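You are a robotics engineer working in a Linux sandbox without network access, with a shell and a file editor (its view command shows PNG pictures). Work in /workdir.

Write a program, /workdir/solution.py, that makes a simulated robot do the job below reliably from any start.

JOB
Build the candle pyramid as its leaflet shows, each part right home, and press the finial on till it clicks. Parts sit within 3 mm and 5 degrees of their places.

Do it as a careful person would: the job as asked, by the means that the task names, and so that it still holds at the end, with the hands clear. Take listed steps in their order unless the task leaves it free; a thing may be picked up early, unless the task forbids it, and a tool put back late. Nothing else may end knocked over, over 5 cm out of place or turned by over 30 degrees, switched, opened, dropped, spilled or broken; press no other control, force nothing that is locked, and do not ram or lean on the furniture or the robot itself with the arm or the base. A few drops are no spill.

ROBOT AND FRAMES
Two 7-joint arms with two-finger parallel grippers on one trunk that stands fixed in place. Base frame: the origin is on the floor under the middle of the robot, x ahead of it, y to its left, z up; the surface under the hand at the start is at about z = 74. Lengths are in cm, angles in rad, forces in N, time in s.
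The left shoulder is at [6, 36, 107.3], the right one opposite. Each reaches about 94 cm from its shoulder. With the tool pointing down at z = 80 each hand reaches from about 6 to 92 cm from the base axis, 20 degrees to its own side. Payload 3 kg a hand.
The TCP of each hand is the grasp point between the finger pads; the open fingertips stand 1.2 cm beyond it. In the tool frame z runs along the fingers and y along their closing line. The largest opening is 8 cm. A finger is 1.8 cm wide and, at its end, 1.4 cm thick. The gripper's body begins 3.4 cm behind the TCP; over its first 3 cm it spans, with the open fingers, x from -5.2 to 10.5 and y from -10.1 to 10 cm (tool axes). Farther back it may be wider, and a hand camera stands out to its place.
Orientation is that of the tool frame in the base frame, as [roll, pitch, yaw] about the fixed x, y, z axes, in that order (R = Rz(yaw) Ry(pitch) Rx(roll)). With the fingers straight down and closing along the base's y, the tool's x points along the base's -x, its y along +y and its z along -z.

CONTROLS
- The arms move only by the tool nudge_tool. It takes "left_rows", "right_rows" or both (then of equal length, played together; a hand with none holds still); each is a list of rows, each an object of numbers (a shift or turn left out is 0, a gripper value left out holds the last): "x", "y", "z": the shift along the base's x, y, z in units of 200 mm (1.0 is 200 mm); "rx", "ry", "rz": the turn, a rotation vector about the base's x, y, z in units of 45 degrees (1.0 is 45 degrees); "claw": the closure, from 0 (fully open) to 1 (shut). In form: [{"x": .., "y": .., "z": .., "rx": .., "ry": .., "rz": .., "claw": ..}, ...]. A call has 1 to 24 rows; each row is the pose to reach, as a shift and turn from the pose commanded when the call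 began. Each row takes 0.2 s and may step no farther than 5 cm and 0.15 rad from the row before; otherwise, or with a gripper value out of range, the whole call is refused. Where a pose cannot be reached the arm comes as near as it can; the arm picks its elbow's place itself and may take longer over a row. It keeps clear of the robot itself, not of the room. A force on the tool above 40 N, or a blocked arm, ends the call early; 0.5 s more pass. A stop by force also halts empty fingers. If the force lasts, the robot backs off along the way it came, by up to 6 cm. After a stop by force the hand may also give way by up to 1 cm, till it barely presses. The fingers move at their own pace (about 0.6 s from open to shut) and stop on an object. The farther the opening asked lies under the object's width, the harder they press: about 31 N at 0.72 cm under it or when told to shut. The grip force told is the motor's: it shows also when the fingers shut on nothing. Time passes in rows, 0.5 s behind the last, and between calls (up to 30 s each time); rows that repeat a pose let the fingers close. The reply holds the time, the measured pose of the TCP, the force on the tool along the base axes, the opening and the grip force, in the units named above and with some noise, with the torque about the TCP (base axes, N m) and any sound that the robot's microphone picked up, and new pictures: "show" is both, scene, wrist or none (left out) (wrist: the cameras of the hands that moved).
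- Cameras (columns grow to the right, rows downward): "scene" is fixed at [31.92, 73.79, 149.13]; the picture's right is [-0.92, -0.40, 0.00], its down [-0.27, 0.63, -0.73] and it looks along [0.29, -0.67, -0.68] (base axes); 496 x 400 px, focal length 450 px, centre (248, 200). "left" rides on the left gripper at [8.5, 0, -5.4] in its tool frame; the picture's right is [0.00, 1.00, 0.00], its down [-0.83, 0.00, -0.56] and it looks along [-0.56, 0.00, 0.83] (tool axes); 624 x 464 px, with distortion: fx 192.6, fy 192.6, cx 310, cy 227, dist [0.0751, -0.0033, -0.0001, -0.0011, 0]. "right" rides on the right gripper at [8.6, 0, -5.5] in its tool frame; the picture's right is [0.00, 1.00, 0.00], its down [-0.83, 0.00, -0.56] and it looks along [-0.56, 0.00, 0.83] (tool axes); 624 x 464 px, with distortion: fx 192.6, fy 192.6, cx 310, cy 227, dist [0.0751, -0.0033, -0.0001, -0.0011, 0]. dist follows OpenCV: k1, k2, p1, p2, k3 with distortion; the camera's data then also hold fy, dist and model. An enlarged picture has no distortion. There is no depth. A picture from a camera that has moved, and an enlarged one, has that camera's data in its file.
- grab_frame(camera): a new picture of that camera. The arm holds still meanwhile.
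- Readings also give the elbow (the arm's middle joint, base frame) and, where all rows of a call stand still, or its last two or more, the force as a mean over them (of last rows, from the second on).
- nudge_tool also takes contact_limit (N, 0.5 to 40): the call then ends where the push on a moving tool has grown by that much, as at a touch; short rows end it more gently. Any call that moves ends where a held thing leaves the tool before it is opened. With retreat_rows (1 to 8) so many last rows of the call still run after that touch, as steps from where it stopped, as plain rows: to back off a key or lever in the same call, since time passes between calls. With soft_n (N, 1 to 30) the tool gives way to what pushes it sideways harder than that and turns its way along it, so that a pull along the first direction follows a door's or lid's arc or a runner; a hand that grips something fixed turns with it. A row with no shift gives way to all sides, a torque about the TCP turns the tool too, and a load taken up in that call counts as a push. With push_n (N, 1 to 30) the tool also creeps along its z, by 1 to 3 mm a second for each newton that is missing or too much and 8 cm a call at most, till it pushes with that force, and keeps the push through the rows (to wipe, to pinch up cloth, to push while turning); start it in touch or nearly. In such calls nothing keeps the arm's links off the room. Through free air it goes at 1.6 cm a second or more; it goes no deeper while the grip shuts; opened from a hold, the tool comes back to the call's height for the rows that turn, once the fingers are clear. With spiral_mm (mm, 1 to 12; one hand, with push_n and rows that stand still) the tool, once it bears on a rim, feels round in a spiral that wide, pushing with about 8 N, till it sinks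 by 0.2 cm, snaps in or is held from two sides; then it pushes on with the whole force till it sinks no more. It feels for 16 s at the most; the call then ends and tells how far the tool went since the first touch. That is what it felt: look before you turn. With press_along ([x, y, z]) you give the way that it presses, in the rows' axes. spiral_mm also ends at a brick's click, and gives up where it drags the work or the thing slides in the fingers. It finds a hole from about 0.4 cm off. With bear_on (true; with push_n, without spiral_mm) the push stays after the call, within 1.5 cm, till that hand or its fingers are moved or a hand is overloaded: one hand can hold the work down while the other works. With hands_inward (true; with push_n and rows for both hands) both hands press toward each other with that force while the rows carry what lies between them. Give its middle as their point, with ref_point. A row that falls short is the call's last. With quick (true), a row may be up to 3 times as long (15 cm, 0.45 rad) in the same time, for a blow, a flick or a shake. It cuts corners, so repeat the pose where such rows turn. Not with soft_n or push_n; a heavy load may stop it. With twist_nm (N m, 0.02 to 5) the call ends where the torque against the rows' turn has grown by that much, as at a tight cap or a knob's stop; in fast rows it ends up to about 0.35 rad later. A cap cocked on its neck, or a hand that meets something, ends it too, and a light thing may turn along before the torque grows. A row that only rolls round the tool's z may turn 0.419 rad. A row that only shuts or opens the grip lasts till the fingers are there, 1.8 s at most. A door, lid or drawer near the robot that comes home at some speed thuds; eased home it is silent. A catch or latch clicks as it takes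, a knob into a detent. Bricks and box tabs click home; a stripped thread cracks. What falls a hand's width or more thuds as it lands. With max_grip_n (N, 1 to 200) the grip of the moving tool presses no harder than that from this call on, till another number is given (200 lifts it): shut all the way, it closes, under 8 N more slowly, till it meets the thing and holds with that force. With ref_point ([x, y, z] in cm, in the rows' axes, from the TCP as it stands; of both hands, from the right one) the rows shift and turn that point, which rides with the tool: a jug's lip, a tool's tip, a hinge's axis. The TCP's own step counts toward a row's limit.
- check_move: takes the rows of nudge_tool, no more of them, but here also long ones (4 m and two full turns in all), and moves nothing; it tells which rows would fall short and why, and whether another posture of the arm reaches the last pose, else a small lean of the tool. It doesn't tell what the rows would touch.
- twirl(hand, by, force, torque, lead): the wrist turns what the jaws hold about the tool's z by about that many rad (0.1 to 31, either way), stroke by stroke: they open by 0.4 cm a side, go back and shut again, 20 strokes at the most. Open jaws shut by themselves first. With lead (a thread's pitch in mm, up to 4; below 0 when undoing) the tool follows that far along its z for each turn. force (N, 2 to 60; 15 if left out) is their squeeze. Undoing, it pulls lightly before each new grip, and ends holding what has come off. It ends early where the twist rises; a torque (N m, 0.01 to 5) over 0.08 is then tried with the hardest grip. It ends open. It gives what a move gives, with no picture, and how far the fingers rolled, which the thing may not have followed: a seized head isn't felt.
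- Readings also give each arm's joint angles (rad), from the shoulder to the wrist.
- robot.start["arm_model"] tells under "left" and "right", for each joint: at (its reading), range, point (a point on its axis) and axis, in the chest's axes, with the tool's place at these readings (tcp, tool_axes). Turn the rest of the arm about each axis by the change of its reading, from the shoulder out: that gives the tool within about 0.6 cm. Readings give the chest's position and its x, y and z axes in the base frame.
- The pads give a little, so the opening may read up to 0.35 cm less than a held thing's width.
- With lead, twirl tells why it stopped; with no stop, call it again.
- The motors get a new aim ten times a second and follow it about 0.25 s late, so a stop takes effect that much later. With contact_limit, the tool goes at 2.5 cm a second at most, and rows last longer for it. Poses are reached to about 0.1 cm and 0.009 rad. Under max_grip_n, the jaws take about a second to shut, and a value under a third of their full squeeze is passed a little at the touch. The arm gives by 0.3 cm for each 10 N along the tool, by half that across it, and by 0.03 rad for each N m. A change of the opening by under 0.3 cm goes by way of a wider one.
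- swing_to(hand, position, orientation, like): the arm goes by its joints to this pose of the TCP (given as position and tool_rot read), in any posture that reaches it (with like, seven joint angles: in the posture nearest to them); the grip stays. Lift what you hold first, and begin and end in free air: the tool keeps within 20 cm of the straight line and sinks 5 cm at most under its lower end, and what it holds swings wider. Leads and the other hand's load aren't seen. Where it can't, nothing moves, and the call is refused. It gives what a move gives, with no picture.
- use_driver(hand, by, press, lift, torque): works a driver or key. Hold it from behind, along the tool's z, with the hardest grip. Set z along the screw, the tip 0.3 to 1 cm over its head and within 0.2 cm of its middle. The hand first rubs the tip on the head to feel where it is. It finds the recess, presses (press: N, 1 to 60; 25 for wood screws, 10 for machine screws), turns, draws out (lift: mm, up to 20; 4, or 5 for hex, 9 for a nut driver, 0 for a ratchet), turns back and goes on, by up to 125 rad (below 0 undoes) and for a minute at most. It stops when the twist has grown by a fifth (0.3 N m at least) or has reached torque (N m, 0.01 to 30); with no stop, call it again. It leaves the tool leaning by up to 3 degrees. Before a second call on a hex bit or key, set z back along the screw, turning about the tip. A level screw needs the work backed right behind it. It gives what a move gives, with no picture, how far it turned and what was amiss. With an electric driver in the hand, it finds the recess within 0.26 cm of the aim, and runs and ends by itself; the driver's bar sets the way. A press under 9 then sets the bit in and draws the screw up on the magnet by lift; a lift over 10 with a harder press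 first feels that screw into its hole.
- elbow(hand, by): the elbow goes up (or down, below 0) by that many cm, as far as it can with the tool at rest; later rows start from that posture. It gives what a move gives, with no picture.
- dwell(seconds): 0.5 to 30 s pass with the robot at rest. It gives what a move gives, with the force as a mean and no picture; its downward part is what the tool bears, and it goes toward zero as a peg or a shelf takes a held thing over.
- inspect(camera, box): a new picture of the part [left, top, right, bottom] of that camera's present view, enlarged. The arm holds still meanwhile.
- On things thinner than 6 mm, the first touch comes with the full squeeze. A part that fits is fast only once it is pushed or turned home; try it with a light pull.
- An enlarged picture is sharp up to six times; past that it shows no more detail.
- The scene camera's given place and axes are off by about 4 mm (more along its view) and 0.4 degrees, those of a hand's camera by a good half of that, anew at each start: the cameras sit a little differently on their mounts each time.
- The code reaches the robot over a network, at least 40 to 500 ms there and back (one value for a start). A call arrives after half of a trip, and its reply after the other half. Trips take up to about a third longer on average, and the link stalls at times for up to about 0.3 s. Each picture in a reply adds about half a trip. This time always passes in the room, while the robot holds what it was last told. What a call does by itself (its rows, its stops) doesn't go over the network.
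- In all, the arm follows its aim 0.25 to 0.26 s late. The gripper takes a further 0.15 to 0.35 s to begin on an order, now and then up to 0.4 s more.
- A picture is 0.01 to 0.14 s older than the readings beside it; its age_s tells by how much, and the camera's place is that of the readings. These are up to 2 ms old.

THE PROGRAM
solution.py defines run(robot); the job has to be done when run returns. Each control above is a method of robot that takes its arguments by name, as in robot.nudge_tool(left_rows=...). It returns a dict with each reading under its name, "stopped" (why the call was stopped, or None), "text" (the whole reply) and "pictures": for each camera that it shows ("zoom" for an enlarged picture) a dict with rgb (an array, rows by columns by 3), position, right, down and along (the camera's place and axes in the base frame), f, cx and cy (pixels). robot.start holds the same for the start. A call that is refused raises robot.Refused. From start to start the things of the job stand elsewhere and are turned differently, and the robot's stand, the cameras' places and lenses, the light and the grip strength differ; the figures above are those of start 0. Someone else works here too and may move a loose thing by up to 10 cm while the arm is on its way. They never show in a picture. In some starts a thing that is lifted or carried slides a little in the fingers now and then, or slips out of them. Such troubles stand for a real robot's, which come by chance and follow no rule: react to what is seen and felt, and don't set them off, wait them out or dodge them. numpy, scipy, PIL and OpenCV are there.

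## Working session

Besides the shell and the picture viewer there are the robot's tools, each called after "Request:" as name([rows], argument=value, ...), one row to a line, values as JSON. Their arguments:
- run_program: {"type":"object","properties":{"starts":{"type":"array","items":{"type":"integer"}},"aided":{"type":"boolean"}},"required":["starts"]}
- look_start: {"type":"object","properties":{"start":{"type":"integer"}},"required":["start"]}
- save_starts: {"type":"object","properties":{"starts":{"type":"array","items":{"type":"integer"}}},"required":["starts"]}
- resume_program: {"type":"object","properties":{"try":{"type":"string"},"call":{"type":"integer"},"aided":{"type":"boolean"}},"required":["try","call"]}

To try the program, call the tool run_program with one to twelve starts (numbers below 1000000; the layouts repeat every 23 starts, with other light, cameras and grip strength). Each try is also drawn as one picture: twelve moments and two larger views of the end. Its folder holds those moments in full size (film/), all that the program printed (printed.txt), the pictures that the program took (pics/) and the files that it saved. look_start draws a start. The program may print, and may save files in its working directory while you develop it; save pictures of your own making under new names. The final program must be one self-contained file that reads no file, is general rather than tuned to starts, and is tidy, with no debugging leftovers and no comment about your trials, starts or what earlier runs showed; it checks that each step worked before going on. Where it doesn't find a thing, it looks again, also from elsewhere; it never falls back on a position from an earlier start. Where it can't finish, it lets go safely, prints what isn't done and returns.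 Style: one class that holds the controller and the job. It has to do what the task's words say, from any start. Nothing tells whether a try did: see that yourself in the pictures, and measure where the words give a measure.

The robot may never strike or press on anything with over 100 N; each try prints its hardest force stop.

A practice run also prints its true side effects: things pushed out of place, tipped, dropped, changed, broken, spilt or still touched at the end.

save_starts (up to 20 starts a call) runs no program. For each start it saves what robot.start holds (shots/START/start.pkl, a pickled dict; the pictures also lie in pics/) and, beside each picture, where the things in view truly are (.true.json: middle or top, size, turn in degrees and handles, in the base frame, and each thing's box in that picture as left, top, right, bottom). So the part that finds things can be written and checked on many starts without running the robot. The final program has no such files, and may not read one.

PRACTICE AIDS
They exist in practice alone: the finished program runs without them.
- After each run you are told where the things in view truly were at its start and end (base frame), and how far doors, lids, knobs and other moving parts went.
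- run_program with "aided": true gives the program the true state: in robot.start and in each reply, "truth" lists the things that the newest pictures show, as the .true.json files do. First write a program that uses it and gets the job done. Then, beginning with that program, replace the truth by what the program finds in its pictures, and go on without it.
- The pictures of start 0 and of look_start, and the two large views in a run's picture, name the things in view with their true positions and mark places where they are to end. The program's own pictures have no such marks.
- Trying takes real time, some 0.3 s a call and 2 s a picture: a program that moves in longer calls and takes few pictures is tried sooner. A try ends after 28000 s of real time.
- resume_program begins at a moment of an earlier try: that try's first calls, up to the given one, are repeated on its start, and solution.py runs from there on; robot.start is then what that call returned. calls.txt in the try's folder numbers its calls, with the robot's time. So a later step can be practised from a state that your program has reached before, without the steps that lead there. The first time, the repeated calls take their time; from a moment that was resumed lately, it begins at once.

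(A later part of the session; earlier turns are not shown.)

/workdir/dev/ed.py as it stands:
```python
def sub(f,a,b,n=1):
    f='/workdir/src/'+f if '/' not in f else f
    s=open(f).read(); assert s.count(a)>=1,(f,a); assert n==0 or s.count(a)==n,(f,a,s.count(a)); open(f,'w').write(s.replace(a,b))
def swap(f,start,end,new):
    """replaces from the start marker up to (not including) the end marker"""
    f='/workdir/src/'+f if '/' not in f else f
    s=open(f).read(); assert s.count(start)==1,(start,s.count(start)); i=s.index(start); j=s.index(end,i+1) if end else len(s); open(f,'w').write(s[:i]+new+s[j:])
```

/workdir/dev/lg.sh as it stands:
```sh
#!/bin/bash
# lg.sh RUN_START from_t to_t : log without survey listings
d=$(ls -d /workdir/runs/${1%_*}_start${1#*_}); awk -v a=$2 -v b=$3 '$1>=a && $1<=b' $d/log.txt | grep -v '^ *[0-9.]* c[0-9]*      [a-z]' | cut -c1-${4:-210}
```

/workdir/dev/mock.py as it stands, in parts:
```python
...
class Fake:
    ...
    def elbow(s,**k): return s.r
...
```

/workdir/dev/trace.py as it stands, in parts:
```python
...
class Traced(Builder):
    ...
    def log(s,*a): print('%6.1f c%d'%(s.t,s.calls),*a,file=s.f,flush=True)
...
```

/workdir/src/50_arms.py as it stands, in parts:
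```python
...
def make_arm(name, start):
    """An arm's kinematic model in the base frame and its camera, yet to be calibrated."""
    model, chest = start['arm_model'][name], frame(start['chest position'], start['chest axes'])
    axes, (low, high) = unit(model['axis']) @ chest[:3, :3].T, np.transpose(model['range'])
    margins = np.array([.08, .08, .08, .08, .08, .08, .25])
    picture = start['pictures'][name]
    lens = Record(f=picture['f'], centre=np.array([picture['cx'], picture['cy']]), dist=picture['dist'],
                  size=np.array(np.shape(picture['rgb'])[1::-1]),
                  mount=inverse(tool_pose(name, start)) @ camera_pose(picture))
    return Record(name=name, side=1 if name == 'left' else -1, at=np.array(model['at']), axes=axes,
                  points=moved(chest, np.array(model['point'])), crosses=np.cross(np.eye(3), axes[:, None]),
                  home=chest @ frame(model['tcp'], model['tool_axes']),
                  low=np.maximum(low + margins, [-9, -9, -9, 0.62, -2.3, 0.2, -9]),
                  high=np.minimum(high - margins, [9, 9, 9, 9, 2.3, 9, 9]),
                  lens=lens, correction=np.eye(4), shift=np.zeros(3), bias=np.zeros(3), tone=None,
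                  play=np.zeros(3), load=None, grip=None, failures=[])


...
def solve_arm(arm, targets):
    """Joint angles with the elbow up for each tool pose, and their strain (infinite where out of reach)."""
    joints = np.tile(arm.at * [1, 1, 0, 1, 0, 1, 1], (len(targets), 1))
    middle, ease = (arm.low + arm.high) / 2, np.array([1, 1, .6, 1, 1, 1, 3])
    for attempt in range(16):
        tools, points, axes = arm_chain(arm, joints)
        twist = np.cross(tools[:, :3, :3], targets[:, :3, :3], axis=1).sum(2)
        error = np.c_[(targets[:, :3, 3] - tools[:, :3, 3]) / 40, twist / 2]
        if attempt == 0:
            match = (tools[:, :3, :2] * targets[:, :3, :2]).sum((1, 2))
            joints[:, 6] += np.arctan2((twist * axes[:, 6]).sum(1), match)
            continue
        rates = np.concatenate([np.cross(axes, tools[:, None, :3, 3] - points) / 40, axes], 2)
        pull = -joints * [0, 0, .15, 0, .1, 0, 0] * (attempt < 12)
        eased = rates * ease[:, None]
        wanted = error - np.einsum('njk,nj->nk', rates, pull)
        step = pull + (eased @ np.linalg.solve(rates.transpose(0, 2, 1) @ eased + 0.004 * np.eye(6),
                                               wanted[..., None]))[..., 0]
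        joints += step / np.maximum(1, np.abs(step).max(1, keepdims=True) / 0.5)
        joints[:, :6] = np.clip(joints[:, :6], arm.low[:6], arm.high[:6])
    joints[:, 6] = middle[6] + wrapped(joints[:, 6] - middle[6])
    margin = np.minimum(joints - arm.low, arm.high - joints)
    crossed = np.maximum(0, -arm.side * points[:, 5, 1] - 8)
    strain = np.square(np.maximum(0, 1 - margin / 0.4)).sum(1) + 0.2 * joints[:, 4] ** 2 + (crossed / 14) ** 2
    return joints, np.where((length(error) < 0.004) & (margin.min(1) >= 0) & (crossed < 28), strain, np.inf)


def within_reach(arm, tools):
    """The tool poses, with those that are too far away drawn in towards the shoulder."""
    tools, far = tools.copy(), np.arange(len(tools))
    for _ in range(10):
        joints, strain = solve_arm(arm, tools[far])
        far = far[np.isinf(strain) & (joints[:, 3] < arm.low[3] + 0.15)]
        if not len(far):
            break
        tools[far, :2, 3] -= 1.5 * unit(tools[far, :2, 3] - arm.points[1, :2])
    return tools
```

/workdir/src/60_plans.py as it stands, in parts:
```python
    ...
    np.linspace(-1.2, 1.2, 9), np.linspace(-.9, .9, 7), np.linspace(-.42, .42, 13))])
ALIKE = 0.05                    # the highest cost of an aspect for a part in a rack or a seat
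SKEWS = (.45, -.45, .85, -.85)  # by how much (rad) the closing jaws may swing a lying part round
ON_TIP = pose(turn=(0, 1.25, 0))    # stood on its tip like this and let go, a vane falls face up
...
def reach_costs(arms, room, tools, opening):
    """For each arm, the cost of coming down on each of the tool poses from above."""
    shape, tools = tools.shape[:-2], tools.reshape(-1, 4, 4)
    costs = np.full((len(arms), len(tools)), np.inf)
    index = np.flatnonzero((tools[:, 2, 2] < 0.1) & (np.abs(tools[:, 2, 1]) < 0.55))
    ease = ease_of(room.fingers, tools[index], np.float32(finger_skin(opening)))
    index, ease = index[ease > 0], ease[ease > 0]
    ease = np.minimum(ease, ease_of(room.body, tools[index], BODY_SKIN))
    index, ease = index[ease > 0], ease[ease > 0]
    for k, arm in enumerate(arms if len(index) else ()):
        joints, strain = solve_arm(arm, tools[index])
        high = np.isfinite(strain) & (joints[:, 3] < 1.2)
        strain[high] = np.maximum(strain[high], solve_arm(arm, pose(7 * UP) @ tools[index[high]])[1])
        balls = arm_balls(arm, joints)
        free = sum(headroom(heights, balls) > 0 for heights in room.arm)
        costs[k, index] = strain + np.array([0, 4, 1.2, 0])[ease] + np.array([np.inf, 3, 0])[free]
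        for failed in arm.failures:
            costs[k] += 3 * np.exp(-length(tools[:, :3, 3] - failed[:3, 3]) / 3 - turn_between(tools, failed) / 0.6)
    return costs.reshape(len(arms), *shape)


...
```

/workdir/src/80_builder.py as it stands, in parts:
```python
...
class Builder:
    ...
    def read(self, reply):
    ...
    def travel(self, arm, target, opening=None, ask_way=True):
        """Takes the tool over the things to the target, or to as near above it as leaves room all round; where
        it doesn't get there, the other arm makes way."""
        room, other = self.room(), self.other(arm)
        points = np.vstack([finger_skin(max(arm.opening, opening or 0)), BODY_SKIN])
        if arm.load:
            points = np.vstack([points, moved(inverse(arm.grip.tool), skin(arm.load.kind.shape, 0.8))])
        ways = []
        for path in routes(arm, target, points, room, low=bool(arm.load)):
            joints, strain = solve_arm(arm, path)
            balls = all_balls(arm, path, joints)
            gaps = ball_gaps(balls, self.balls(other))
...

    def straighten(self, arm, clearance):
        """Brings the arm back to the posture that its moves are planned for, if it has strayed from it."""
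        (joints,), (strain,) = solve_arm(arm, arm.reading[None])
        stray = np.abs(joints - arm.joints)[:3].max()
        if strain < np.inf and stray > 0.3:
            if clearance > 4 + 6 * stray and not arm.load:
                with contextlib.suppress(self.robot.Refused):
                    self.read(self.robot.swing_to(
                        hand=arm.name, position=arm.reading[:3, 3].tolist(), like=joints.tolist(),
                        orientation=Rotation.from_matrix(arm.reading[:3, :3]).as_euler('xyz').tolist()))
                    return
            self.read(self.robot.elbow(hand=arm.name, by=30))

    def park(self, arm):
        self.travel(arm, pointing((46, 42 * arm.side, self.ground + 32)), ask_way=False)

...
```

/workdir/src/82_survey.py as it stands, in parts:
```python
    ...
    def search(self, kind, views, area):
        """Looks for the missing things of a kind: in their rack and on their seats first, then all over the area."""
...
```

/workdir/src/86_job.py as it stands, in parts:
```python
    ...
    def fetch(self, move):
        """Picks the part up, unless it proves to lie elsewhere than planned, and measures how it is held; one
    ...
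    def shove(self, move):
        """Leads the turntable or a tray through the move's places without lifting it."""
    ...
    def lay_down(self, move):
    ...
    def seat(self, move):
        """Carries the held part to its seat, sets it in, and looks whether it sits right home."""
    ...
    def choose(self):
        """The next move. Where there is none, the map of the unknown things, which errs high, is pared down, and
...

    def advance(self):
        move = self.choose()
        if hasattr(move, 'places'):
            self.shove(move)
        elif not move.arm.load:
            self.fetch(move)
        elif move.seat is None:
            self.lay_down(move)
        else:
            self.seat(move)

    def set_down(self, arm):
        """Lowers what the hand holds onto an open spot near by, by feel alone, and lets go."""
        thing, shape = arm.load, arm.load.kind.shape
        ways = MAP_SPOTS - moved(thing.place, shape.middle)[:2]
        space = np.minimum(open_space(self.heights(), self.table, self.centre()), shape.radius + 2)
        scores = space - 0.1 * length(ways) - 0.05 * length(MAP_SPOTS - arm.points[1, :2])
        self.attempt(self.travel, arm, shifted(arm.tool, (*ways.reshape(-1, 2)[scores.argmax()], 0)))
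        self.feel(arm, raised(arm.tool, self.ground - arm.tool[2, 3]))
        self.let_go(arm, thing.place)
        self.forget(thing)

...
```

```bash
cd /workdir && cat src/40_search.py
```

```text
# ---------------------------------------------------------------- finding a thing in pictures
# Each material's log tones against those of the table top: three means, then three spreads.
TONES = np.array([[.31, -.11, .25, .05, .07, .35], [.44, -.31, -.05, .05, .06, .35], [.47, -.07, -.50, .08, .06, .35],
                  [.69, -.33, -.35, .08, .07, .35], [1.1, .00, -.85, .20, .08, .35], [-.32, -.30, -.45, .10, .08, .35],
                  [.50, -.85, -.25, .09, .22, .50], [.26, .03, .05, .04, .04, .35], [.17, .15, .00, .04, .04, .30],
                  [.00, .00, -.05, .04, .04, .30], [.22, .06, .40, .04, .04, .25]])
TONE_LOW, TONE_CELL, TONE_BINS = np.array([-.6, -1.4, -2.2]), np.array([.032, .032, .22]), (64, 58, 16)
HEADINGS = 8


def affinity_table():
    """For each material and colour code, how well the colour suits it compared with the best material."""
    tones = TONE_LOW + TONE_CELL * (np.indices(TONE_BINS).reshape(3, -1).T + 0.5)
    density = np.array([(1 + np.square((tones - t[:3]) / t[3:]).sum(1) / 5) ** -4 for t in TONES])
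    return np.sqrt(density / np.maximum(density.max(0), 0.03)).astype(np.float32)


AFFINITY = affinity_table()


def log_tones(rgb):
    """Red and blue against green, and green itself, as logarithms."""
    red, green, blue = np.moveaxis(np.log(np.asarray(rgb, np.float32) + 6), -1, 0)
    return np.stack([red - green, blue - green, green], -1)


def table_tone(views):
    """The tone of the green table top, as the commonest greenish one."""
    tones = np.concatenate([log_tones(v.image[::4, ::4]).reshape(-1, 3) for v in views])
    tone = np.median(tones[np.argsort(tones[:, 0])[:len(tones) // 6]], 0)
    for _ in range(3):
        tone = np.median(tones[length(tones[:, :2] - tone[:2]) < 0.08], 0)
    return tone


def colour_codes(view):
    if view.codes is None:
        cells = ((log_tones(view.image) - view.arm.tone - TONE_LOW) / TONE_CELL).astype(np.int32)
        view.codes = np.ravel_multi_index(tuple(np.moveaxis(cells, -1, 0)), TONE_BINS, 'clip').astype(np.uint16)
    return view.codes


def ridge_maps(view):
    """For each heading of an edge's normal, the distance to the nearest such edge in quarter pixels."""
    if view.ridges is None:
        tones = np.log(np.float32(view.image) + 25)
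        gx, gy = (cv2.Sobel(tones, cv2.CV_32F, dx, 1 - dx) / 8 for dx in (1, 0))
        xx, xy, yy = (gx * gx).sum(-1), (gx * gy).sum(-1), (gy * gy).sum(-1)
        angle, slope = 0.5 * np.arctan2(2 * xy, xx - yy), 4000 * np.sqrt(xx + yy)
        ridges = cv2.Canny(np.int16(slope * np.cos(angle)), np.int16(slope * np.sin(angle)), 90, 170, L2gradient=True)
        masks = [(ridges == 0) | (np.abs(wrapped(angle - k * np.pi / HEADINGS, np.pi)) > 0.34) for k in range(HEADINGS)]
        view.ridges = np.uint8([np.minimum(4 * cv2.distanceTransform(np.uint8(m), cv2.DIST_L2, 3), 255) for m in masks])
    return view.ridges


def silhouettes(view, bodies):
    """The outline in the view, the material and the greatest depth of each solid of the bodies, farthest first."""
    found = []
    for shape, place in bodies:
        for solid in shape.solids:
            pixels, depth = pixels_of(view, moved(place, solid.corners))
            if np.sum(depth > 1) > 2:
                hull = cv2.convexHull(np.int32(np.clip(pixels[depth > 1], -3000, 3000)))
                found.append(Record(hull=hull, material=solid.material, depth=depth.max()))
    return sorted(found, key=lambda outline: -outline.depth)


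def painted(view, outlines):
    """An image in which each pixel has a bit set for each material of the outlines that cover it."""
    layers = {}
    for outline in outlines:
        layer = layers.setdefault(outline.material, np.zeros(view.image.shape[:2], np.uint8))
        cv2.fillConvexPoly(layer, outline.hull, 1)
    return sum((np.uint16(cv2.dilate(layer, np.ones((3, 3)))) << material for material, layer in layers.items()),
               np.zeros(view.image.shape[:2], np.uint16))


def mark_known(views, bodies, covers=()):
    """Notes in the views which pixels the known bodies claim, which are clear of the hands and the covers, and
    how deep each pixel sees."""
    for view in views:
        outlines = silhouettes(view, [*bodies, *view.hands])
        view.claimed = painted(view, outlines)
        view.clear = (view.claimed >> STEEL == 0) & (painted(view, silhouettes(view, covers)) == 0)
        view.clear[[0, -1]] = view.clear[:, [0, -1]] = False
        view.depths = np.full(view.clear.shape, np.inf, np.float32)
        for outline in outlines:
            cv2.fillConvexPoly(view.depths, outline.hull, outline.depth)
        view.depths[~view.clear] = -np.inf


def few(count, most):
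    return np.random.default_rng(0).permutation(count)[:most]


def read_pixels(view, local):
    """Row, column and whether it is seen, for points in the camera's axes."""
    pixels = view.f * local[..., :2] / np.maximum(local[..., 2:], 0.5) + view.centre + 0.5
    column, row = (np.clip(pixels[..., k], 0, view.image.shape[1 - k] - 1).astype(np.int32) for k in (0, 1))
    return row, column, local[..., 2] < view.depths[row, column]


def colour_evidence(view, material, row, column):
    """A colour that a known thing accounts for counts for less."""
    return AFFINITY[material, colour_codes(view)[row, column]] * (1 - 0.5 * (view.claimed[row, column] >> material & 1))


def likeness(shape, poses, views, blur=None, samples=40):
    """How well the views show the shape at each pose: by its colours and, given a blur (cm), its edges too."""
    index = few(len(shape.faces), samples)
    faces, materials = shape.faces[index].astype(np.float32), shape.materials[index]
    index = few(len(shape.edges), 700)
    edges, crease = shape.edges[index].astype(np.float32), shape.crease[index]
    sums = np.zeros((4, len(poses)))
    for view in views:
        local = (inverse(view.place) @ poses).astype(np.float32)
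        middle = local[:, :3, :3] @ shape.middle + local[:, :3, 3]
        near = np.flatnonzero(in_picture(view, view.f * middle[:, :2] / np.maximum(middle[:, 2:], 0.5) + view.centre,
                                         -0.5 * view.f * shape.radius / np.maximum(middle[:, 2:], 5)))
        turns, shifts = local[near, :3, :3].transpose(0, 2, 1), local[near, :3, 3]
        eyes = -np.einsum('nij,nj->ni', turns, shifts)

        def facing(samples, k):
            return eyes @ samples[:, k].T - (samples[:, 0] * samples[:, k]).sum(1)

        row, column, seen = read_pixels(view, faces[:, 0] @ turns + shifts[:, None])
        weight = seen * np.maximum(facing(faces, 1), 0) / length(eyes)[:, None]
        sums[:2, near] += (weight * colour_evidence(view, materials, row, column)).sum(1), weight.sum(1)
        if blur:
            a, b = facing(edges, 2) > 0, facing(edges, 3) > 0
            n, k = np.nonzero(np.where(a & b, crease != 0, (a ^ b) & (crease >= 0)))
            points, along = (edges[k, :2] @ turns[n]).transpose(1, 0, 2)
            points = points + shifts[n]
            along = along[:, :2] * points[:, 2:] - points[:, :2] * along[:, 2:]
            way = np.rint(np.arctan2(along[:, 0], -along[:, 1]) * HEADINGS / np.pi).astype(int) % HEADINGS
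            row, column, seen = read_pixels(view, points)
            miss = ridge_maps(view)[way, row, column] * points[:, 2] / (4 * view.f * blur)
            weight = seen * np.where(a & b, 0.4, 1.0)[n, k]
            sums[2:, near] += np.bincount(n, weight / (1 + miss ** 2), len(near)), np.bincount(n, weight, len(near))
    colour = sums[0] / (sums[1] + samples / 25)
    return colour * (sums[2] / (sums[3] + 8) if blur else 1)


def settled(shape, poses, floor):
    """The poses, each raised or lowered till the shape rests on the floor map."""
    points = np.vstack([shape.hull[few(len(shape.hull), 90)], shape.edges[few(len(shape.edges), 40), 0]])
    points = points @ poses[:, :3, :3].transpose(0, 2, 1) + poses[:, None, :3, 3]
    poses = poses.copy()
    poses[:, 2, 3] += (height_at(floor, points) - points[..., 2]).max(1)
    return poses


def jiggled(shape, poses, spread, spin_spread, count, random):
    """For each pose, itself and count - 1 others near it."""
    turns = random.normal(size=(len(poses), count, 3)) * spread / shape.radius
    turns[..., :2] *= random.random((len(poses), count, 1)) < 0.5
    own = random.normal(size=(len(poses), count, 1)) * spin_spread * UP
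    shifts = random.normal(size=turns.shape) * spread * 0.7
    turns[:, 0] = own[:, 0] = shifts[:, 0] = 0
    result = np.repeat(poses, count, 0)
    middles = result[:, :3, :3] @ shape.middle + result[:, :3, 3] + shifts.reshape(-1, 3)
    outer, inner = (Rotation.from_rotvec(t.reshape(-1, 3)).as_matrix() for t in (turns, own))
    result[:, :3, :3] = outer @ result[:, :3, :3] @ inner
    result[:, :3, 3] = middles - result[:, :3, :3] @ shape.middle
    return result


def distinct(kind, poses, scores, count):
    """Indices of the best poses that differ in place or, for up to three at a place, in attitude."""
    marks, chosen = poses[:, :3, :3] @ kind.mark + poses[:, :3, 3], []
    axes = poses[:, :3, 2] if kind.period < 3 else poses[:, :3, :3].reshape(-1, 9) / 1.4
    for i in np.argsort(-scores):
        close = [j for j in chosen if length(marks[i] - marks[j]) < 0.6 * kind.shape.radius]
        if len(close) < 3 and all(length(axes[i] - axes[j]) > 0.45 for j in close):
            chosen.append(i)
        if len(chosen) == count:
            break
    return chosen


def polished(kind, poses, views, spread, floor=None):
    """The poses after a random search near each, on the floor map if there is one; the best first."""
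    random = np.random.default_rng(0)
    for spread in np.geomspace(spread, 0.12, 9):
        poses = jiggled(kind.shape, poses, spread, 0.6 * spread * kind.period * (kind.period < 3.2), 28, random)
        poses = poses if floor is None else settled(kind.shape, poses, floor)
        scores = likeness(kind.shape, poses, views, max(spread, 0.18), 70).reshape(-1, 28)
        poses = poses[28 * np.arange(len(scores)) + scores.argmax(1)]
    return [poses[i] for i in distinct(kind, poses, scores.max(1), len(poses))]


def guesses(kind, views, floor, area, count):
    """Likely poses of a kind of thing that rests on the floor map within the area's cells, best first."""
    shape, stride = kind.shape, max(2, int(kind.shape.radius / 2.5))
    spots = MAP_ORIGIN + MAP_CELL * stride * np.argwhere(area[::stride, ::stride])
    seeds, scores = [], []
    for rest in kind.rests:
        period = kind.period if abs(rest[2, 2]) > 0.99 and kind.period < 4 else 2 * np.pi
        attitudes = np.array([spin(2 * np.pi * k / 20) @ rest for k in range(max(1, round(20 * period / 2 / np.pi)))])
        attitudes[:, :3, 3] = -attitudes[:, :3, :3] @ kind.mark
        marks = np.c_[spots, height_at(floor, spots) - moved(attitudes[0], shape.hull)[:, 2].min()]
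        sums = np.zeros((2, len(marks)))
        for view in views:
            row, column, seen = read_pixels(view, moved(inverse(view.place), marks))
            sums += seen * colour_evidence(view, kind.material, row, column), seen
        likely = sums[0] / (sums[1] + 0.2)
        marks = marks[np.argsort(-likely)[:min(900, np.sum(likely > 0.3))]]
        poses = np.tile(attitudes, (len(marks), 1, 1, 1))
        poses[..., :3, 3] += marks[:, None]
        score = likeness(shape, poses.reshape(-1, 4, 4), views).reshape(poses.shape[:2])
        best = np.arange(len(marks))[:, None], np.argsort(-score, 1)[:, :2]
        seeds += list(poses[best].reshape(-1, 4, 4))
        scores += list(score[best].ravel())
    if not seeds:
        return []
    poses = np.array(seeds)[np.argsort(scores)[-1500:]]
    spread = 0.25 + 0.07 * shape.radius
    poses = poses[distinct(kind, poses, likeness(shape, poses, views, spread), count)]
    return polished(kind, poses, views, 1.3 * spread, floor)[:count]


def colour_match(shape, place, views, others):
    """The share of the shape's visible faces that has the right colour, and how much of them is visible."""
    index = few(len(shape.faces), 4000)
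    points = moved(place, shape.faces[index, 0])
    index = index[np.any([in_picture(view, pixels_of(view, points)[0]) for view in views], 0)][:240]
    points, normals = moved(place, shape.faces[index, 0]), shape.faces[index, 1] @ place[:3, :3].T
    sums = np.array([0, 2.0])
    for view in views:
        eye = view.place[:3, 3]
        row, column, _ = read_pixels(view, moved(inverse(view.place), points))
        weight = np.maximum((unit(eye - points) * normals).sum(1), 0) * in_picture(view, pixels_of(view, points)[0])
        weight[weight > 0] *= ~hidden(points[weight > 0], eye, [(shape, place), *others, *view.hands])
        sums += weight @ AFFINITY[shape.materials[index], colour_codes(view)[row, column]], weight.sum()
    return sums[0] / sums[1], sums[1] / 60


def judged_fit(shape, start, views, others, spreads, about=None, reach=0.5):
    """A fit in the views that show the shape best, with a score from its edges and its colours."""
    def worth(view):
        pixels, depth = pixels_of(view, points)
        shown = in_picture(view, pixels) & ~hidden(points, view.place[:3, 3], [*others, *view.hands])
        return np.mean(shown * view.f / depth)

    points = moved(start, shape.faces[few(len(shape.faces), 16), 0])
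    views = sorted(views, key=worth)[-5:] if len(views) > 5 else views
    fit = fit_shape(shape, start, views, others, reach, spreads, about)
    colour, fit.shown = colour_match(shape, fit.place, views, others)
    fit.score = fit.quality * colour
    return fit


def peg_evidence(place, views, others):
    """How much the views speak for a vane's peg at the place, or against it; only the peg tells its way up."""
    fit = judged_fit(VANE_PEG, place, views, [*others, (VANE.shape, place)], np.full(6, 0.015), reach=0.15)
    return fit.shown * (fit.score - 0.2)


def coincides(shape, place, bodies):
    """Whether much of the shape lies within another like it, or within a small thing."""
    points = moved(place, shape.faces[few(len(shape.faces), 60), 0])
    return any(np.mean(shape_distance(other, moved(inverse(where), points)) < 0.35) > 0.4
               for other, where in bodies if other is shape or other.radius < 10)


def shares(views, points, *materials):
    """For each material, the share of the views that show it at the points."""
    sums = np.zeros((len(materials) + 1, *points.shape[:-1]), np.float32)
    for view in views:
        row, column, seen = read_pixels(view, moved(np.float32(inverse(view.place)), points))
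        codes = colour_codes(view)[row, column]
        sums += [seen * (AFFINITY[material, codes] > 0.7) for material in materials] + [seen]
    return sums[:-1] / np.maximum(sums[-1], 1)


def map_points(height):
    return np.dstack([MAP_SPOTS, np.full(MAP_SHAPE, height, np.float32)])


def patches(mask, radius, least):
    """The cells, as (column, row), of each patch of a mask that is that wide and has that many cells."""
    opened = cv2.morphologyEx(np.uint8(mask), cv2.MORPH_OPEN, disc(radius))
    _, labels, stats, _ = cv2.connectedComponentsWithStats(opened)
    return [cv2.findNonZero(np.uint8(labels == k)) for k in 1 + np.flatnonzero(stats[1:, cv2.CC_STAT_AREA] >= least)]


def table_cells(views, ground):
    """The cells within the outline of the green table top."""
    green = patches(shares(views, map_points(ground), TABLE)[0] > 0.45, 0.75, 500)
    if not green:
        raise RuntimeError('the table is not in sight')
    return cv2.fillConvexPoly(np.zeros(MAP_SHAPE, np.uint8), cv2.convexHull(np.vstack(green)), 1) > 0


def tray_guesses(kind, views, ground, table):
    """Poses of a tray on the patches of felt, the best first."""
    poses = []
    for cells in patches(table & (shares(views, map_points(ground + TRAY_TOP), FELT)[0] > 0.3), 0.5, 3000):
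        corners = MAP_ORIGIN + MAP_CELL * cv2.boxPoints(cv2.minAreaRect(cells))[:, ::-1]
        for k in range(4):
            x, y = corners[k - 1] - corners[k], corners[k - 3] - corners[k]
            for along, across in (x, y), (y, x):
                middle = corners[k] + 16 * unit(along) + 12.5 * unit(across)
                poses += [pose((*middle, ground), (0, 0, np.arctan2(*way[::-1]))) for way in (along, -along)]
    if not poses:
        return []
    scores = likeness(kind.key, np.array(poses), views, samples=200) * likeness(kind.shape, np.array(poses), views, 0.5)
    return [poses[k] for k in np.argsort(-scores)[:3]]


def surface_heights(view, second, ground):
    """For each pixel of a view, the height at which a second view shows the same texture; infinite if at none."""
    def texture(image):
        tones = np.log(np.float32(image).sum(-1) + 30)
        tones -= cv2.blur(tones, (15, 15))
        return tones / np.sqrt(cv2.blur(tones * tones, (15, 15)) + 1e-4)

    pixels = np.dstack(np.indices(view.clear.shape)[::-1])[::2, ::2]
    rays = np.dstack([(pixels - view.centre) / view.f, np.ones(pixels.shape[:2])]) @ view.place[:3, :3].T
    own, other = texture(view.image)[::2, ::2], texture(second.image) * second.clear
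    eye, levels = view.place[:3, 3], ground + np.arange(-1, 16, 0.3)
    matches = np.array([
        cv2.blur(own * sampled(other, pixels_of(second, eye + rays * (level - eye[2]) / rays[..., 2:])[0]), (9, 9))
        for level in levels])
    heights = np.float32(np.where(matches.max(0) > 0.6, levels[matches.argmax(0)], np.inf))
    return cv2.resize(cv2.medianBlur(heights, 5), view.clear.shape[::-1], interpolation=cv2.INTER_NEAREST)


def clutter_map(views, ground, table):
    """The heights of the things on the table that nothing known accounts for, carved by the sight of bare table
    and of lower surfaces."""
    cells = np.argwhere(cv2.erode(np.uint8(table), disc(2))[::2, ::2]) * 2
    heights = np.full(MAP_SHAPE, ground, np.float32)
    for height in ground + np.arange(0.6, 12):
        points = np.c_[MAP_SPOTS[tuple(cells.T)], np.full(len(cells), height)]
        bare, strange = np.zeros((2, len(cells)), int)
        for view in views:
            row, column, _ = read_pixels(view, moved(inverse(view.place), points))
            seen = view.clear[row, column]
            plain = AFFINITY[[[TABLE], [FELT]], colour_codes(view)[row, column]].max(0) > 0.5
            bare += seen & (plain | (view.surface is not None and view.surface[row, column] < height - 0.6))
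            strange += seen * ~plain * np.where(view.claimed[row, column] & ~np.uint16(1 << FELT), -1, 2)
        cells = cells[(bare == 0) & (strange > 0)]
        heights[tuple(cells.T)] = height + 0.7
    return cv2.morphologyEx(cv2.dilate(heights, np.ones((2, 2))), cv2.MORPH_OPEN, np.ones((5, 5)))
```

```bash
cd /workdir && python - <<'E'
exec(open('/workdir/dev/ed.py').read())
sub('50_arms.py',"grip=None, failures=[])","grip=None, failures=[], trail=[])")
sub('60_plans.py',"        for failed in arm.failures:\n","        for failed in arm.failures + arm.trail[:-PATIENCE]:\n")
sub('60_plans.py',"ALIKE = 0.05                    # the highest cost of an aspect for a part in a rack or a seat\n",
 "ALIKE = 0.05                    # the highest cost of an aspect for a part in a rack or a seat\n"
 "PATIENCE = 6                    # how many poses an arm may try without bringing a part home before it shuns them\n")
swap('86_job.py',"    def advance(self):","    def set_down(",'''    def advance(self):
        """Makes the next move, and keeps the trail of the tool's poses since a part last came home."""
        move = self.choose()
        if hasattr(move, 'places'):
            self.shove(move)
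            return
        move.arm.trail += [move.thing.place @ move.aspect @ move.grip.tool, move.goal @ move.grip.tool]
        if not move.arm.load:
            self.fetch(move)
        elif move.seat is None:
            self.lay_down(move)
        else:
            self.seat(move)
        if move.thing.seat is not None:
            for arm in self.arms:
                arm.trail = []

''')
swap('80_builder.py',"    def straighten(self","    def park(",'''    def straighten(self, arm, clearance):
        """Brings the arm back to the posture that its moves are planned for, if it has strayed from it."""
        joints, stray = planned_posture(arm)
        if stray > 0.3:
            if clearance > 4 + 6 * stray and not arm.load:
                with contextlib.suppress(self.robot.Refused):
                    self.read(self.robot.swing_to(
                        hand=arm.name, position=arm.reading[:3, 3].tolist(), like=joints.tolist(),
                        orientation=Rotation.from_matrix(arm.reading[:3, :3]).as_euler('xyz').tolist()))
                    return
            self.read(self.robot.elbow(hand=arm.name, by=30))

''')
sub('80_builder.py','''        it doesn't get there, the other arm makes way."""
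        room, other''','''        it doesn't get there, the other arm makes way. A shoulder that has turned over is first righted up high."""
        if ask_way and not arm.load and planned_posture(arm)[1] > np.pi / 2:
            self.park(arm)
        room, other''')
sub('50_arms.py','''def within_reach(arm, tools):''','''def planned_posture(arm):
    """The joint angles planned for the tool's present pose, and how far (rad) the shoulder has strayed from them."""
    (joints,), (strain,) = solve_arm(arm, arm.reading[None])
    return joints, np.abs(joints - arm.joints)[:3].max() if strain < np.inf else 0.0


def within_reach(arm, tools):''')
E
awk 'length>120{print FILENAME": "FNR}' src/*.py; sed -n 1,80p dev/mock.py
```

```text
exec(open('/workdir/dev/load.py').read())
KINDS={k.name:k for k in [BASE,VANE_TRAY,CANDLE_TRAY,LEAFLET]+STEPS}
class Cut(BaseException): pass
def cut(ok):
    if not ok: raise Cut
def register(*a): pass
class Fake:
    Refused=ValueError
    def __init__(s,st):
        s.start=pickle.load(open(f'/workdir/shots/{st}/start.pkl','rb')); s.r=dict(s.start); s.arms={h:make_arm(h,s.start) for h in('left','right')}; s.t=0; s.width=1; s.bad=0; s.b=None
    def nudge_tool(s,left_rows=None,right_rows=None,**k):
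        h='left' if left_rows else 'right'; rows=left_rows or right_rows; T=tool_pose(h,s.r); last=T; assert len(rows)<=24; Ns=[]
        for r in rows:
            N=shifted(T,20*np.array([r['x'],r['y'],r['z']]),np.pi/4*np.array([r['rx'],r['ry'],r['rz']])); assert length(N[:3,3]-last[:3,3])<=5 and turn_between(N,last)<=.15; last=N; Ns.append(N)
        q,c=solve_arm(s.arms[h],np.array(Ns)); s.bad+=np.isinf(c).sum()
        s.t+=.2*len(rows)+.8
        if 'claw' in r: s.r[h+'_width']=max(8*(1-r['claw']),s.width); s.r[h+'_gripper_force']=20
        s.r[h+'_position']=N[:3,3]; s.r[h+'_tool_rot']=Rotation.from_matrix(N[:3,:3]).as_euler('xyz'); s.r[h+'_joint angles']=q[-1]; s.r['stopped']=None; s.r['text']=''; return s.r
    def elbow(s,**k): return s.r
class Mock(Builder):
    def clings(s,*a): return False
    def straighten(s,*a): pass
    def survey(s):
        if not s.things:
            d=pickle.load(open(f'/workdir/dev/lay{s.st}.pkl','rb')); s.things=[Record(kind=KINDS[n],place=p,seat=None,aside=False) for n,p in d['things']]; s.clutter=d['clutter']; s.table=d['table']; s.out=[]; s.ground=float(s.clutter.min())
        elif s.surveys==0: raise Cut
    def snap(s,*a): return None
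    def refit(s,t,*a):
        if s.holder(t): s.relocate(t,t.place)
        return True
    def find_spin(s,*a): pass
    def fetch(s,m):
        cut(len(s.out)<34)
        s.robot.width=m.grip.width-.05+.4*(m.thing.kind is VANE and turn_between(m.aspect,np.eye(4))>.4); s.out.append('%s%s%s%.0f'%(m.thing.kind.name[:3],m.arm.name[0].upper()+('/' if m.skew else '')+('D' if s.stands_fast(m.thing) and m.thing.kind is VANE and turn_between(m.aspect,np.eye(4))>.1 else ''),'*' if m.aside else '~' if m.seat is None else '',m.cost)); super().fetch(m)
    def lay_down(s,m):
        super().lay_down(m)
        if m.arm.load: return
        s.out[-1]+="v"; m.thing.place=righted(m.thing.kind,m.rest); cut(len(s.out)<34); s.fall(m.thing)
    def fall(s,t):
        if t.kind is VANE and t.place[2,0]<-.7:
            s.out[-1]+='TIP'; tip=moved(t.place,np.array([10.47,0,.57])); p=spin(heading(t.place))@VANE.rests[1]; p[:3,3]=tip-p[:3,:3]@[10.47,0,.57]; t.place=settled(VANE.shape,p[None],s.floor())[0]
    def lifts_rack(s,*a): return False
    def press(s,arm,goal): s.clicked=arm.load.kind is FINIAL
    def shove(s,m): s.out.append('%s%s%.0f(%.0f)'%(m.thing.kind.name[:4].upper(),m.arm.name[0].upper(),np.degrees(turn_of(m.places[-1]@inverse(m.places[0]))[2]),m.cost)); s.robot.width=m.grip.width-.05; super().shove(m); cut(len(s.out)<34)
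    def side_views(s,*a): return []
    def take_post(s,*a):
        ok=super().take_post(*a)
        if not ok: s.out[-1]+='?'
        return ok
    def park(s,a): s.out[-1]+='p'; super().park(a)
if __name__=='__main__':
  for st in map(int,sys.argv[1:]):
    t=time.process_time(); b=Mock(Fake(st)); b.st=st
    try: b.build()
    except Cut: pass
    pickle.dump(dict(things=[(t.kind.name,t.place) for t in b.things],seats=[t.seat for t in b.things],clutter=b.clutter,table=b.table),open(f'/tmp/end{st}.pkl','wb'))
    print(st,'cpu %.0f sim %.0f bad %d'%(time.process_time()-t,b.robot.t,b.robot.bad),*b.out,flush=True)
```

```bash
cd /workdir && dev/lg.sh 030_173 50 200 210 | grep -E "travel|straighten|post|SETBACK|FETCH|SEAT|cmd" | head -50; dev/lg.sh 030_189 1250 1310 210 | grep -E "travel|straighten|post|SETBACK|FETCH|SEAT|cmd" | head -20
```

```text
  55.9 c18    travel left (63.05 3.12 88.10 | -180.0 47.8 -134.9) [-1.6 -1.   2.1  1.9 -0.1  0.6  1.7] planned [-1.5 -1.1  2.   1.9  0.3  0.7  1.5]
  55.9 c18    post left True [-16. -17.   8.] [-1.6 -1.   2.1  1.9 -0.1  0.6  1.7]
  61.2 c20    travel right (85.93 -7.34 91.84 | -179.8 50.5 -96.2) [ 0.   1.2  0.4  0.8  0.6  1.  -1.6] planned [ 0.1  1.2  0.3  0.8  0.7  1.  -1.6]
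  61.2 c20    post right True [ 12. -30.  12.] [ 0.   1.2  0.4  0.8  0.6  1.  -1.6]
  68.6 c23    straighten left 9.9 [-1.7 -0.8  1.8  2.2  1.7  1.3 -2.1] [-2.1 -0.3  2.3  2.2  1.3  0.8 -2.1]
  68.6 c23    travel left (60.73 17.96 91.79 | -179.9 36.8 106.8) [-2.1 -0.3  2.3  2.2  1.3  0.8 -2.1] planned [ 0.1  0.3  0.2  2.2  1.1  0.6 -2. ]
  68.6 c23    post left True [-15.  15.  14.] [-2.1 -0.3  2.3  2.2  1.3  0.8 -2.1]
  70.9 c25    travel right (81.77 3.77 91.80 | 179.4 36.4 -96.4) [ 0.3  1.2  0.3  0.8  0.4  1.  -1.3] planned [ 0.3  1.2  0.2  0.8  0.5  1.  -1.3]
  70.9 c25    post right True [  8. -19.  14.] [ 0.3  1.2  0.3  0.8  0.4  1.  -1.3]
  86.3 c29    cmd l 15 {} (83.40 48.04 99.70 | -174.5 2.3 168.8) F [0.3, -0.1, 0.7] w 7.97 0.0 left hand out of reach, approached as far as the arm can: row 14 (row 14: joint 1 at its end (1 is at the shoulder)
  87.3 c30    cmd l 2 {} (83.08 49.92 99.98 | -178.8 0.6 177.2) F [0.6, -0.5, 0.0] w 7.97 0.1 left hand out of reach, approached as far as the arm can: row 2 (row 2: joint 1 at its end (1 is at the shoulder); s
  88.2 c31    straighten left 9.8 [-2.9 -1.4  1.6  0.8  1.5  1.7 -0.5] [-2.9 -1.4  1.6  0.8  1.5  1.7 -0.5]
  88.2 c31    travel left (83.08 49.92 99.98 | -178.8 0.6 177.2) [-2.9 -1.4  1.6  0.8  1.5  1.7 -0.5] planned [-0.2  0.9  0.1  0.8 -0.1  1.4 -0.2]
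  89.6 c34 FETCH vane left cost 34.2 seat None aside grip (2.05 0.00 1.47 | 180.0 -30.0 -0.0) skew -0.85 asp | 30.0 0.0 0.0) goal (64.00 -22.26 76.06 | -22.0 8.0 45.0) cpu 58
 108.0 c35    straighten left 10.2 [-2.7 -1.4  1.6  0.9  1.4  1.7 -0.5] [-2.8 -1.1  2.2  0.9  0.8  1.5 -0.4]
 112.6 c36    travel right (45.98 -42.15 106.10 | 179.9 0.3 179.9) [ 0.  -0.4 -0.2  2.5 -0.1  1.  -0.1] planned [-0.1 -0.4 -0.1  2.5 -0.   1.  -0.1]
 119.6 c38    straighten left 2.4 [-2.4 -1.2  2.5  1.1  0.7  0.6 -2.7] [-2.7 -1.1  2.8  1.1  0.2  0.6 -2.5]
 119.6 c38    travel left (86.19 13.22 83.28 | 172.2 -22.5 23.3) [-2.7 -1.1  2.8  1.1  0.2  0.6 -2.5] planned [ 0.3  1.1  0.   1.1 -0.3  0.6 -2.3]
 119.6 c38    travel left (86.19 13.22 83.28 | 172.2 -22.5 23.3) [-2.7 -1.1  2.8  1.1  0.2  0.6 -2.5] planned [ 0.3  1.1  0.   1.1 -0.3  0.6 -2.3]
 128.7 c45    cmd l 2 {} (86.22 13.17 76.50 | 173.3 -21.8 22.6) F [0.0, -0.6, 3.2] w 1.07 42.4
 140.8 c49    straighten left 0.1 [-2.  -1.1  2.5  1.3  0.7  0.6 -3.5] [-2.1 -1.   2.8  1.3  0.3  0.6 -3.3]
 140.8 c49    travel left (65.86 -16.75 82.30 | -172.5 -17.3 -46.7) [-2.1 -1.   2.8  1.3  0.3  0.6 -3.3] planned [ 0.6  1.   0.2  1.3 -0.5  0.6 -2.9]
 146.1 c52    cmd l 14 {'contact_limit': 5} (65.84 -16.80 77.40 | -172.4 -17.7 -46.7) F [0.2, -0.7, -0.1] w 1.06 42.1 TOUCH 11 
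 147.5 c53    cmd l 2 {} (65.83 -16.82 77.41 | -172.4 -17.6 -46.7) F [0.3, -0.2, 0.1] w 2.29 0.0
 150.6 c56 FETCH turntable left cost 0.0 seat 0  grip (-0.00 0.00 13.90 | 180.0 0.0 180.0) skew 0.00 asp | 0.0 0.0 -45.0) goal (72.91 13.05 76.45 | 0.1 -0.0 15.0) cpu 70
 166.9 c59    straighten left 2.0 [-2.5 -1.   1.9  1.4  0.9  1.4 -0.4] [-2.8 -0.7  2.4  1.5  0.5  1.1 -0.2]
 166.9 c59    travel left (75.56 47.71 97.69 | 179.6 -0.1 -165.3) [-2.8 -0.7  2.4  1.5  0.5  1.1 -0.2] planned [-0.3  0.6  0.1  1.5 -0.1  1.1  0.1]
 176.2 c66    cmd l 2 {} (75.62 47.47 88.89 | 179.8 0.0 -166.2) F [-0.5, -0.1, -0.4] w 1.09 28.9
 178.0 c68 SEAT turntable left cost 0.0 seat 0  grip (-0.04 -0.05 13.89 | 179.8 0.2 134.8) skew 0.00 asp | 0.0 0.0 0.0) goal (72.91 13.05 76.45 | -0.0 0.1 -120.0) cpu 71
 186.9 c71    straighten left 1.1 [-2.3 -0.7  2.4  1.5  0.5  1.1 -2.8] [-2.6 -0.6  2.8  1.5  0.2  1.1 -2.7]
 186.9 c71    travel left (73.10 13.14 96.71 | 179.8 0.1 14.6) [-2.6 -0.6  2.8  1.5  0.2  1.1 -2.7] planned [ 0.2  0.6  0.2  1.5 -0.1  1.1 -2.5]
 191.2 c72    travel right (72.83 -18.68 97.48 | -179.9 47.7 -89.7) [ 0.1  0.5 -0.   1.7  1.   1.1 -2. ] planned [-0.   0.5  0.1  1.7  0.9  1.1 -2. ]
 191.2 c72    post right True [ -0. -42.  15.] [ 0.1  0.5 -0.   1.7  1.   1.1 -2. ]
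1258.7 c710    cmd r 13 {'contact_limit': 5} (75.01 -0.24 95.14 | -178.8 -0.9 -74.8) F [-0.3, 0.4, 0.7] w 2.1 19.2 heard: snap TOUCH 13 
1260.6 c713    cmd r 2 {} (75.10 -0.22 95.15 | -178.8 -1.0 -74.9) F [-0.4, 0.3, 0.3] w 3.49 0.1
1263.6 c717    post left True [-0. 32. 23.] [-0.1  0.6  0.   1.2  0.7  1.8 -2.1]
1268.0 c719    travel right (84.00 -9.64 99.51 | -179.8 36.5 -96.2) [ 0.   1.   0.4  1.   0.4  1.1 -1.4] planned [ 0.1  0.9  0.2  1.   0.5  1.1 -1.5]
1268.0 c719    post right True [  8. -19.  16.] [ 0.   1.   0.4  1.   0.4  1.1 -1.4]
1278.5 c722    straighten left 17.4 [ 2.3  1.4 -1.5  2.3  0.9  0.7  0.8] [ 2.   0.4 -1.3  2.3 -0.9  0.7  2. ]
1278.5 c722    travel left (51.37 4.12 98.01 | 179.9 50.5 -151.5) [ 2.   0.4 -1.3  2.3 -0.9  0.7  2. ] planned [-1.  -0.7  1.7  2.4 -0.3  0.5  1.6]
1278.5 c722    post left True [-32.  -0.  12.] [ 2.   0.4 -1.3  2.3 -0.9  0.7  2. ]
1283.8 c725    straighten right 15.8 [-0.5  0.3  0.6  2.1  0.8  1.  -2.1] [-0.   0.3  0.1  2.1  1.   1.1 -2.2]
1283.8 c725    travel right (61.67 -20.54 97.27 | 179.9 50.3 -83.6) [-0.   0.3  0.1  2.1  1.   1.1 -2.2] planned [-0.   0.3  0.1  2.1  1.   1.1 -2.2]
1283.8 c725    post right True [-12. -30.  11.] [-0.   0.3  0.1  2.1  1.   1.1 -2.2]
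1297.9 c729    straighten left 28.1 [ 2.4  0.5 -2.6  2.5  0.3  1.1 -0.4] [-0.2 -0.4  0.1  2.5  0.   1.  -0.2]
1297.9 c729    travel left (45.98 41.87 105.80 | -179.8 0.3 -179.8) [-0.2 -0.4  0.1  2.5  0.   1.  -0.2] planned [-0.2 -0.4  0.1  2.5  0.   1.  -0.2]
1302.0 c730    travel right (45.96 -42.14 105.94 | -179.9 0.1 -180.0) [-0.3 -0.4  0.1  2.5  0.   1.  -0.2] planned [-0.1 -0.4 -0.   2.5 -0.   1.  -0.1]
```

```bash
cd /workdir && cat > /tmp/q3.py <<'E'
import glob,re,numpy as np
for d in sorted(glob.glob('runs/029_start*')+glob.glob('runs/030_start*')):
    out=[]; prev=None
    L=open(d+'/log.txt').read().split('\n')
    for i,l in enumerate(L):
        m=re.search(r'travel (\w+) .* planned \[(.*)\]',l)
        if m:
            q=np.array(m.group(2).split(),float)
            if abs(q[2])>1.0: out.append('%s%s:%.1f%s'%(l.split()[0],m.group(1)[0],q[2],'P' if 'post' in L[i+1] else ''))
    print(d[5:],*out[:14])
E
python /tmp/q3.py
```

```text
029_start161
029_start162
029_start163
029_start164
029_start165
029_start166
029_start167 58.2l:2.0P 506.8l:1.5P
029_start168
029_start169
029_start170
029_start171 51.1l:2.0P 1166.2l:2.2 1166.2l:2.2 1230.0l:1.2P
029_start172
030_start173 55.9l:2.0P 280.1l:1.9
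030_start174
030_start175
030_start176
030_start177
030_start178
030_start179
030_start180
030_start181
030_start182
030_start183
030_start189 1278.5l:1.7P
```

```bash
cd /workdir && python - <<'E'
exec(open('/workdir/dev/ed.py').read())
sub('50_arms.py',"""    strain = np.square(np.maximum(0, 1 - margin / 0.4)).sum(1) + 0.2 * joints[:, 4] ** 2 + (crossed / 14) ** 2
""","""    strain = np.square(np.maximum(0, 1 - margin / 0.4)).sum(1) + (crossed / 14) ** 2
    strain += 0.2 * joints[:, 4] ** 2 + (joints[:, 2] / 1.4) ** 4
""")
E
cat dev/load.py; dev/build.sh dev/trace.py; export OMP_NUM_THREADS=1; time timeout 500 python dev/mock.py 19
```

```text
import glob,pickle,time,sys,os
_src=''.join(open(_f).read() for _f in sorted(glob.glob('/workdir/src/*.py'))); _f='/tmp/all_%d.py'%(hash(_src)%1); open(_f,'w').write(_src); exec(compile(_src,_f,'exec'))
np.set_printoptions(suppress=True,precision=2,linewidth=170)
def P(x,y,z,yaw=0,roll=0,pitch=0):
    T=np.eye(4);T[:3,3]=x,y,z;T[:3,:3]=Rotation.from_euler('xyz',np.radians([roll,pitch,yaw])).as_matrix();return T
def show(T): return '(%.2f %.2f %.2f | %.1f %.1f %.1f)'%(*T[:3,3],*np.degrees(Rotation.from_matrix(T[:3,:3]).as_euler('xyz')))
def draw(v,bodies,s=1,others=(),colour=(255,255,0),im=None):
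    if im is None: im=np.ascontiguousarray(cv2.resize(v.image[:,:,::-1],None,fx=s,fy=s,interpolation=cv2.INTER_CUBIC))
    for shape,place in bodies:
        i=outline_points(shape,place,v.place[:3,3],[*others,*v.hands],700); u,_=pixels_of(v,moved(place,shape.edges[i,0]))
        for a in (u+.5)*s-.5:
            if abs(a).max()<5000: cv2.circle(im,(int(a[0]*16),int(a[1]*16)),11,colour,-1,cv2.LINE_AA,4)
    return im
def sheet(ims,cols,f='/tmp/a.png',w=468):
    o=[]
    for im in ims:
        h=int(w*464/624); s=min(w/im.shape[1],h/im.shape[0]); im=cv2.resize(im,None,fx=s,fy=s,interpolation=cv2.INTER_AREA if s<1 else cv2.INTER_CUBIC); c=np.zeros((h,w,3),np.uint8); c[:im.shape[0],:im.shape[1]]=im[:h,:w]; o.append(c)
    while len(o)%cols:o.append(o[0]*0)
    cv2.imwrite(f,np.vstack([np.hstack(o[i:i+cols]) for i in range(0,len(o),cols)]))
2424 solution.py
The pyramid is built.
19 cpu 73 sim 827 bad 0 turL0 toaR5p acoL2 firL4p canL1 canL0 canL0 canL2 pilL0 pilL2 briR5p hubL1p vanR4p vanL8pv vanL4 vanR3p vanL3p vanL3 vanL~15v vanL4 finR1ppp
real	1m14.445s
user	1m13.689s
sys	0m0.620s
```

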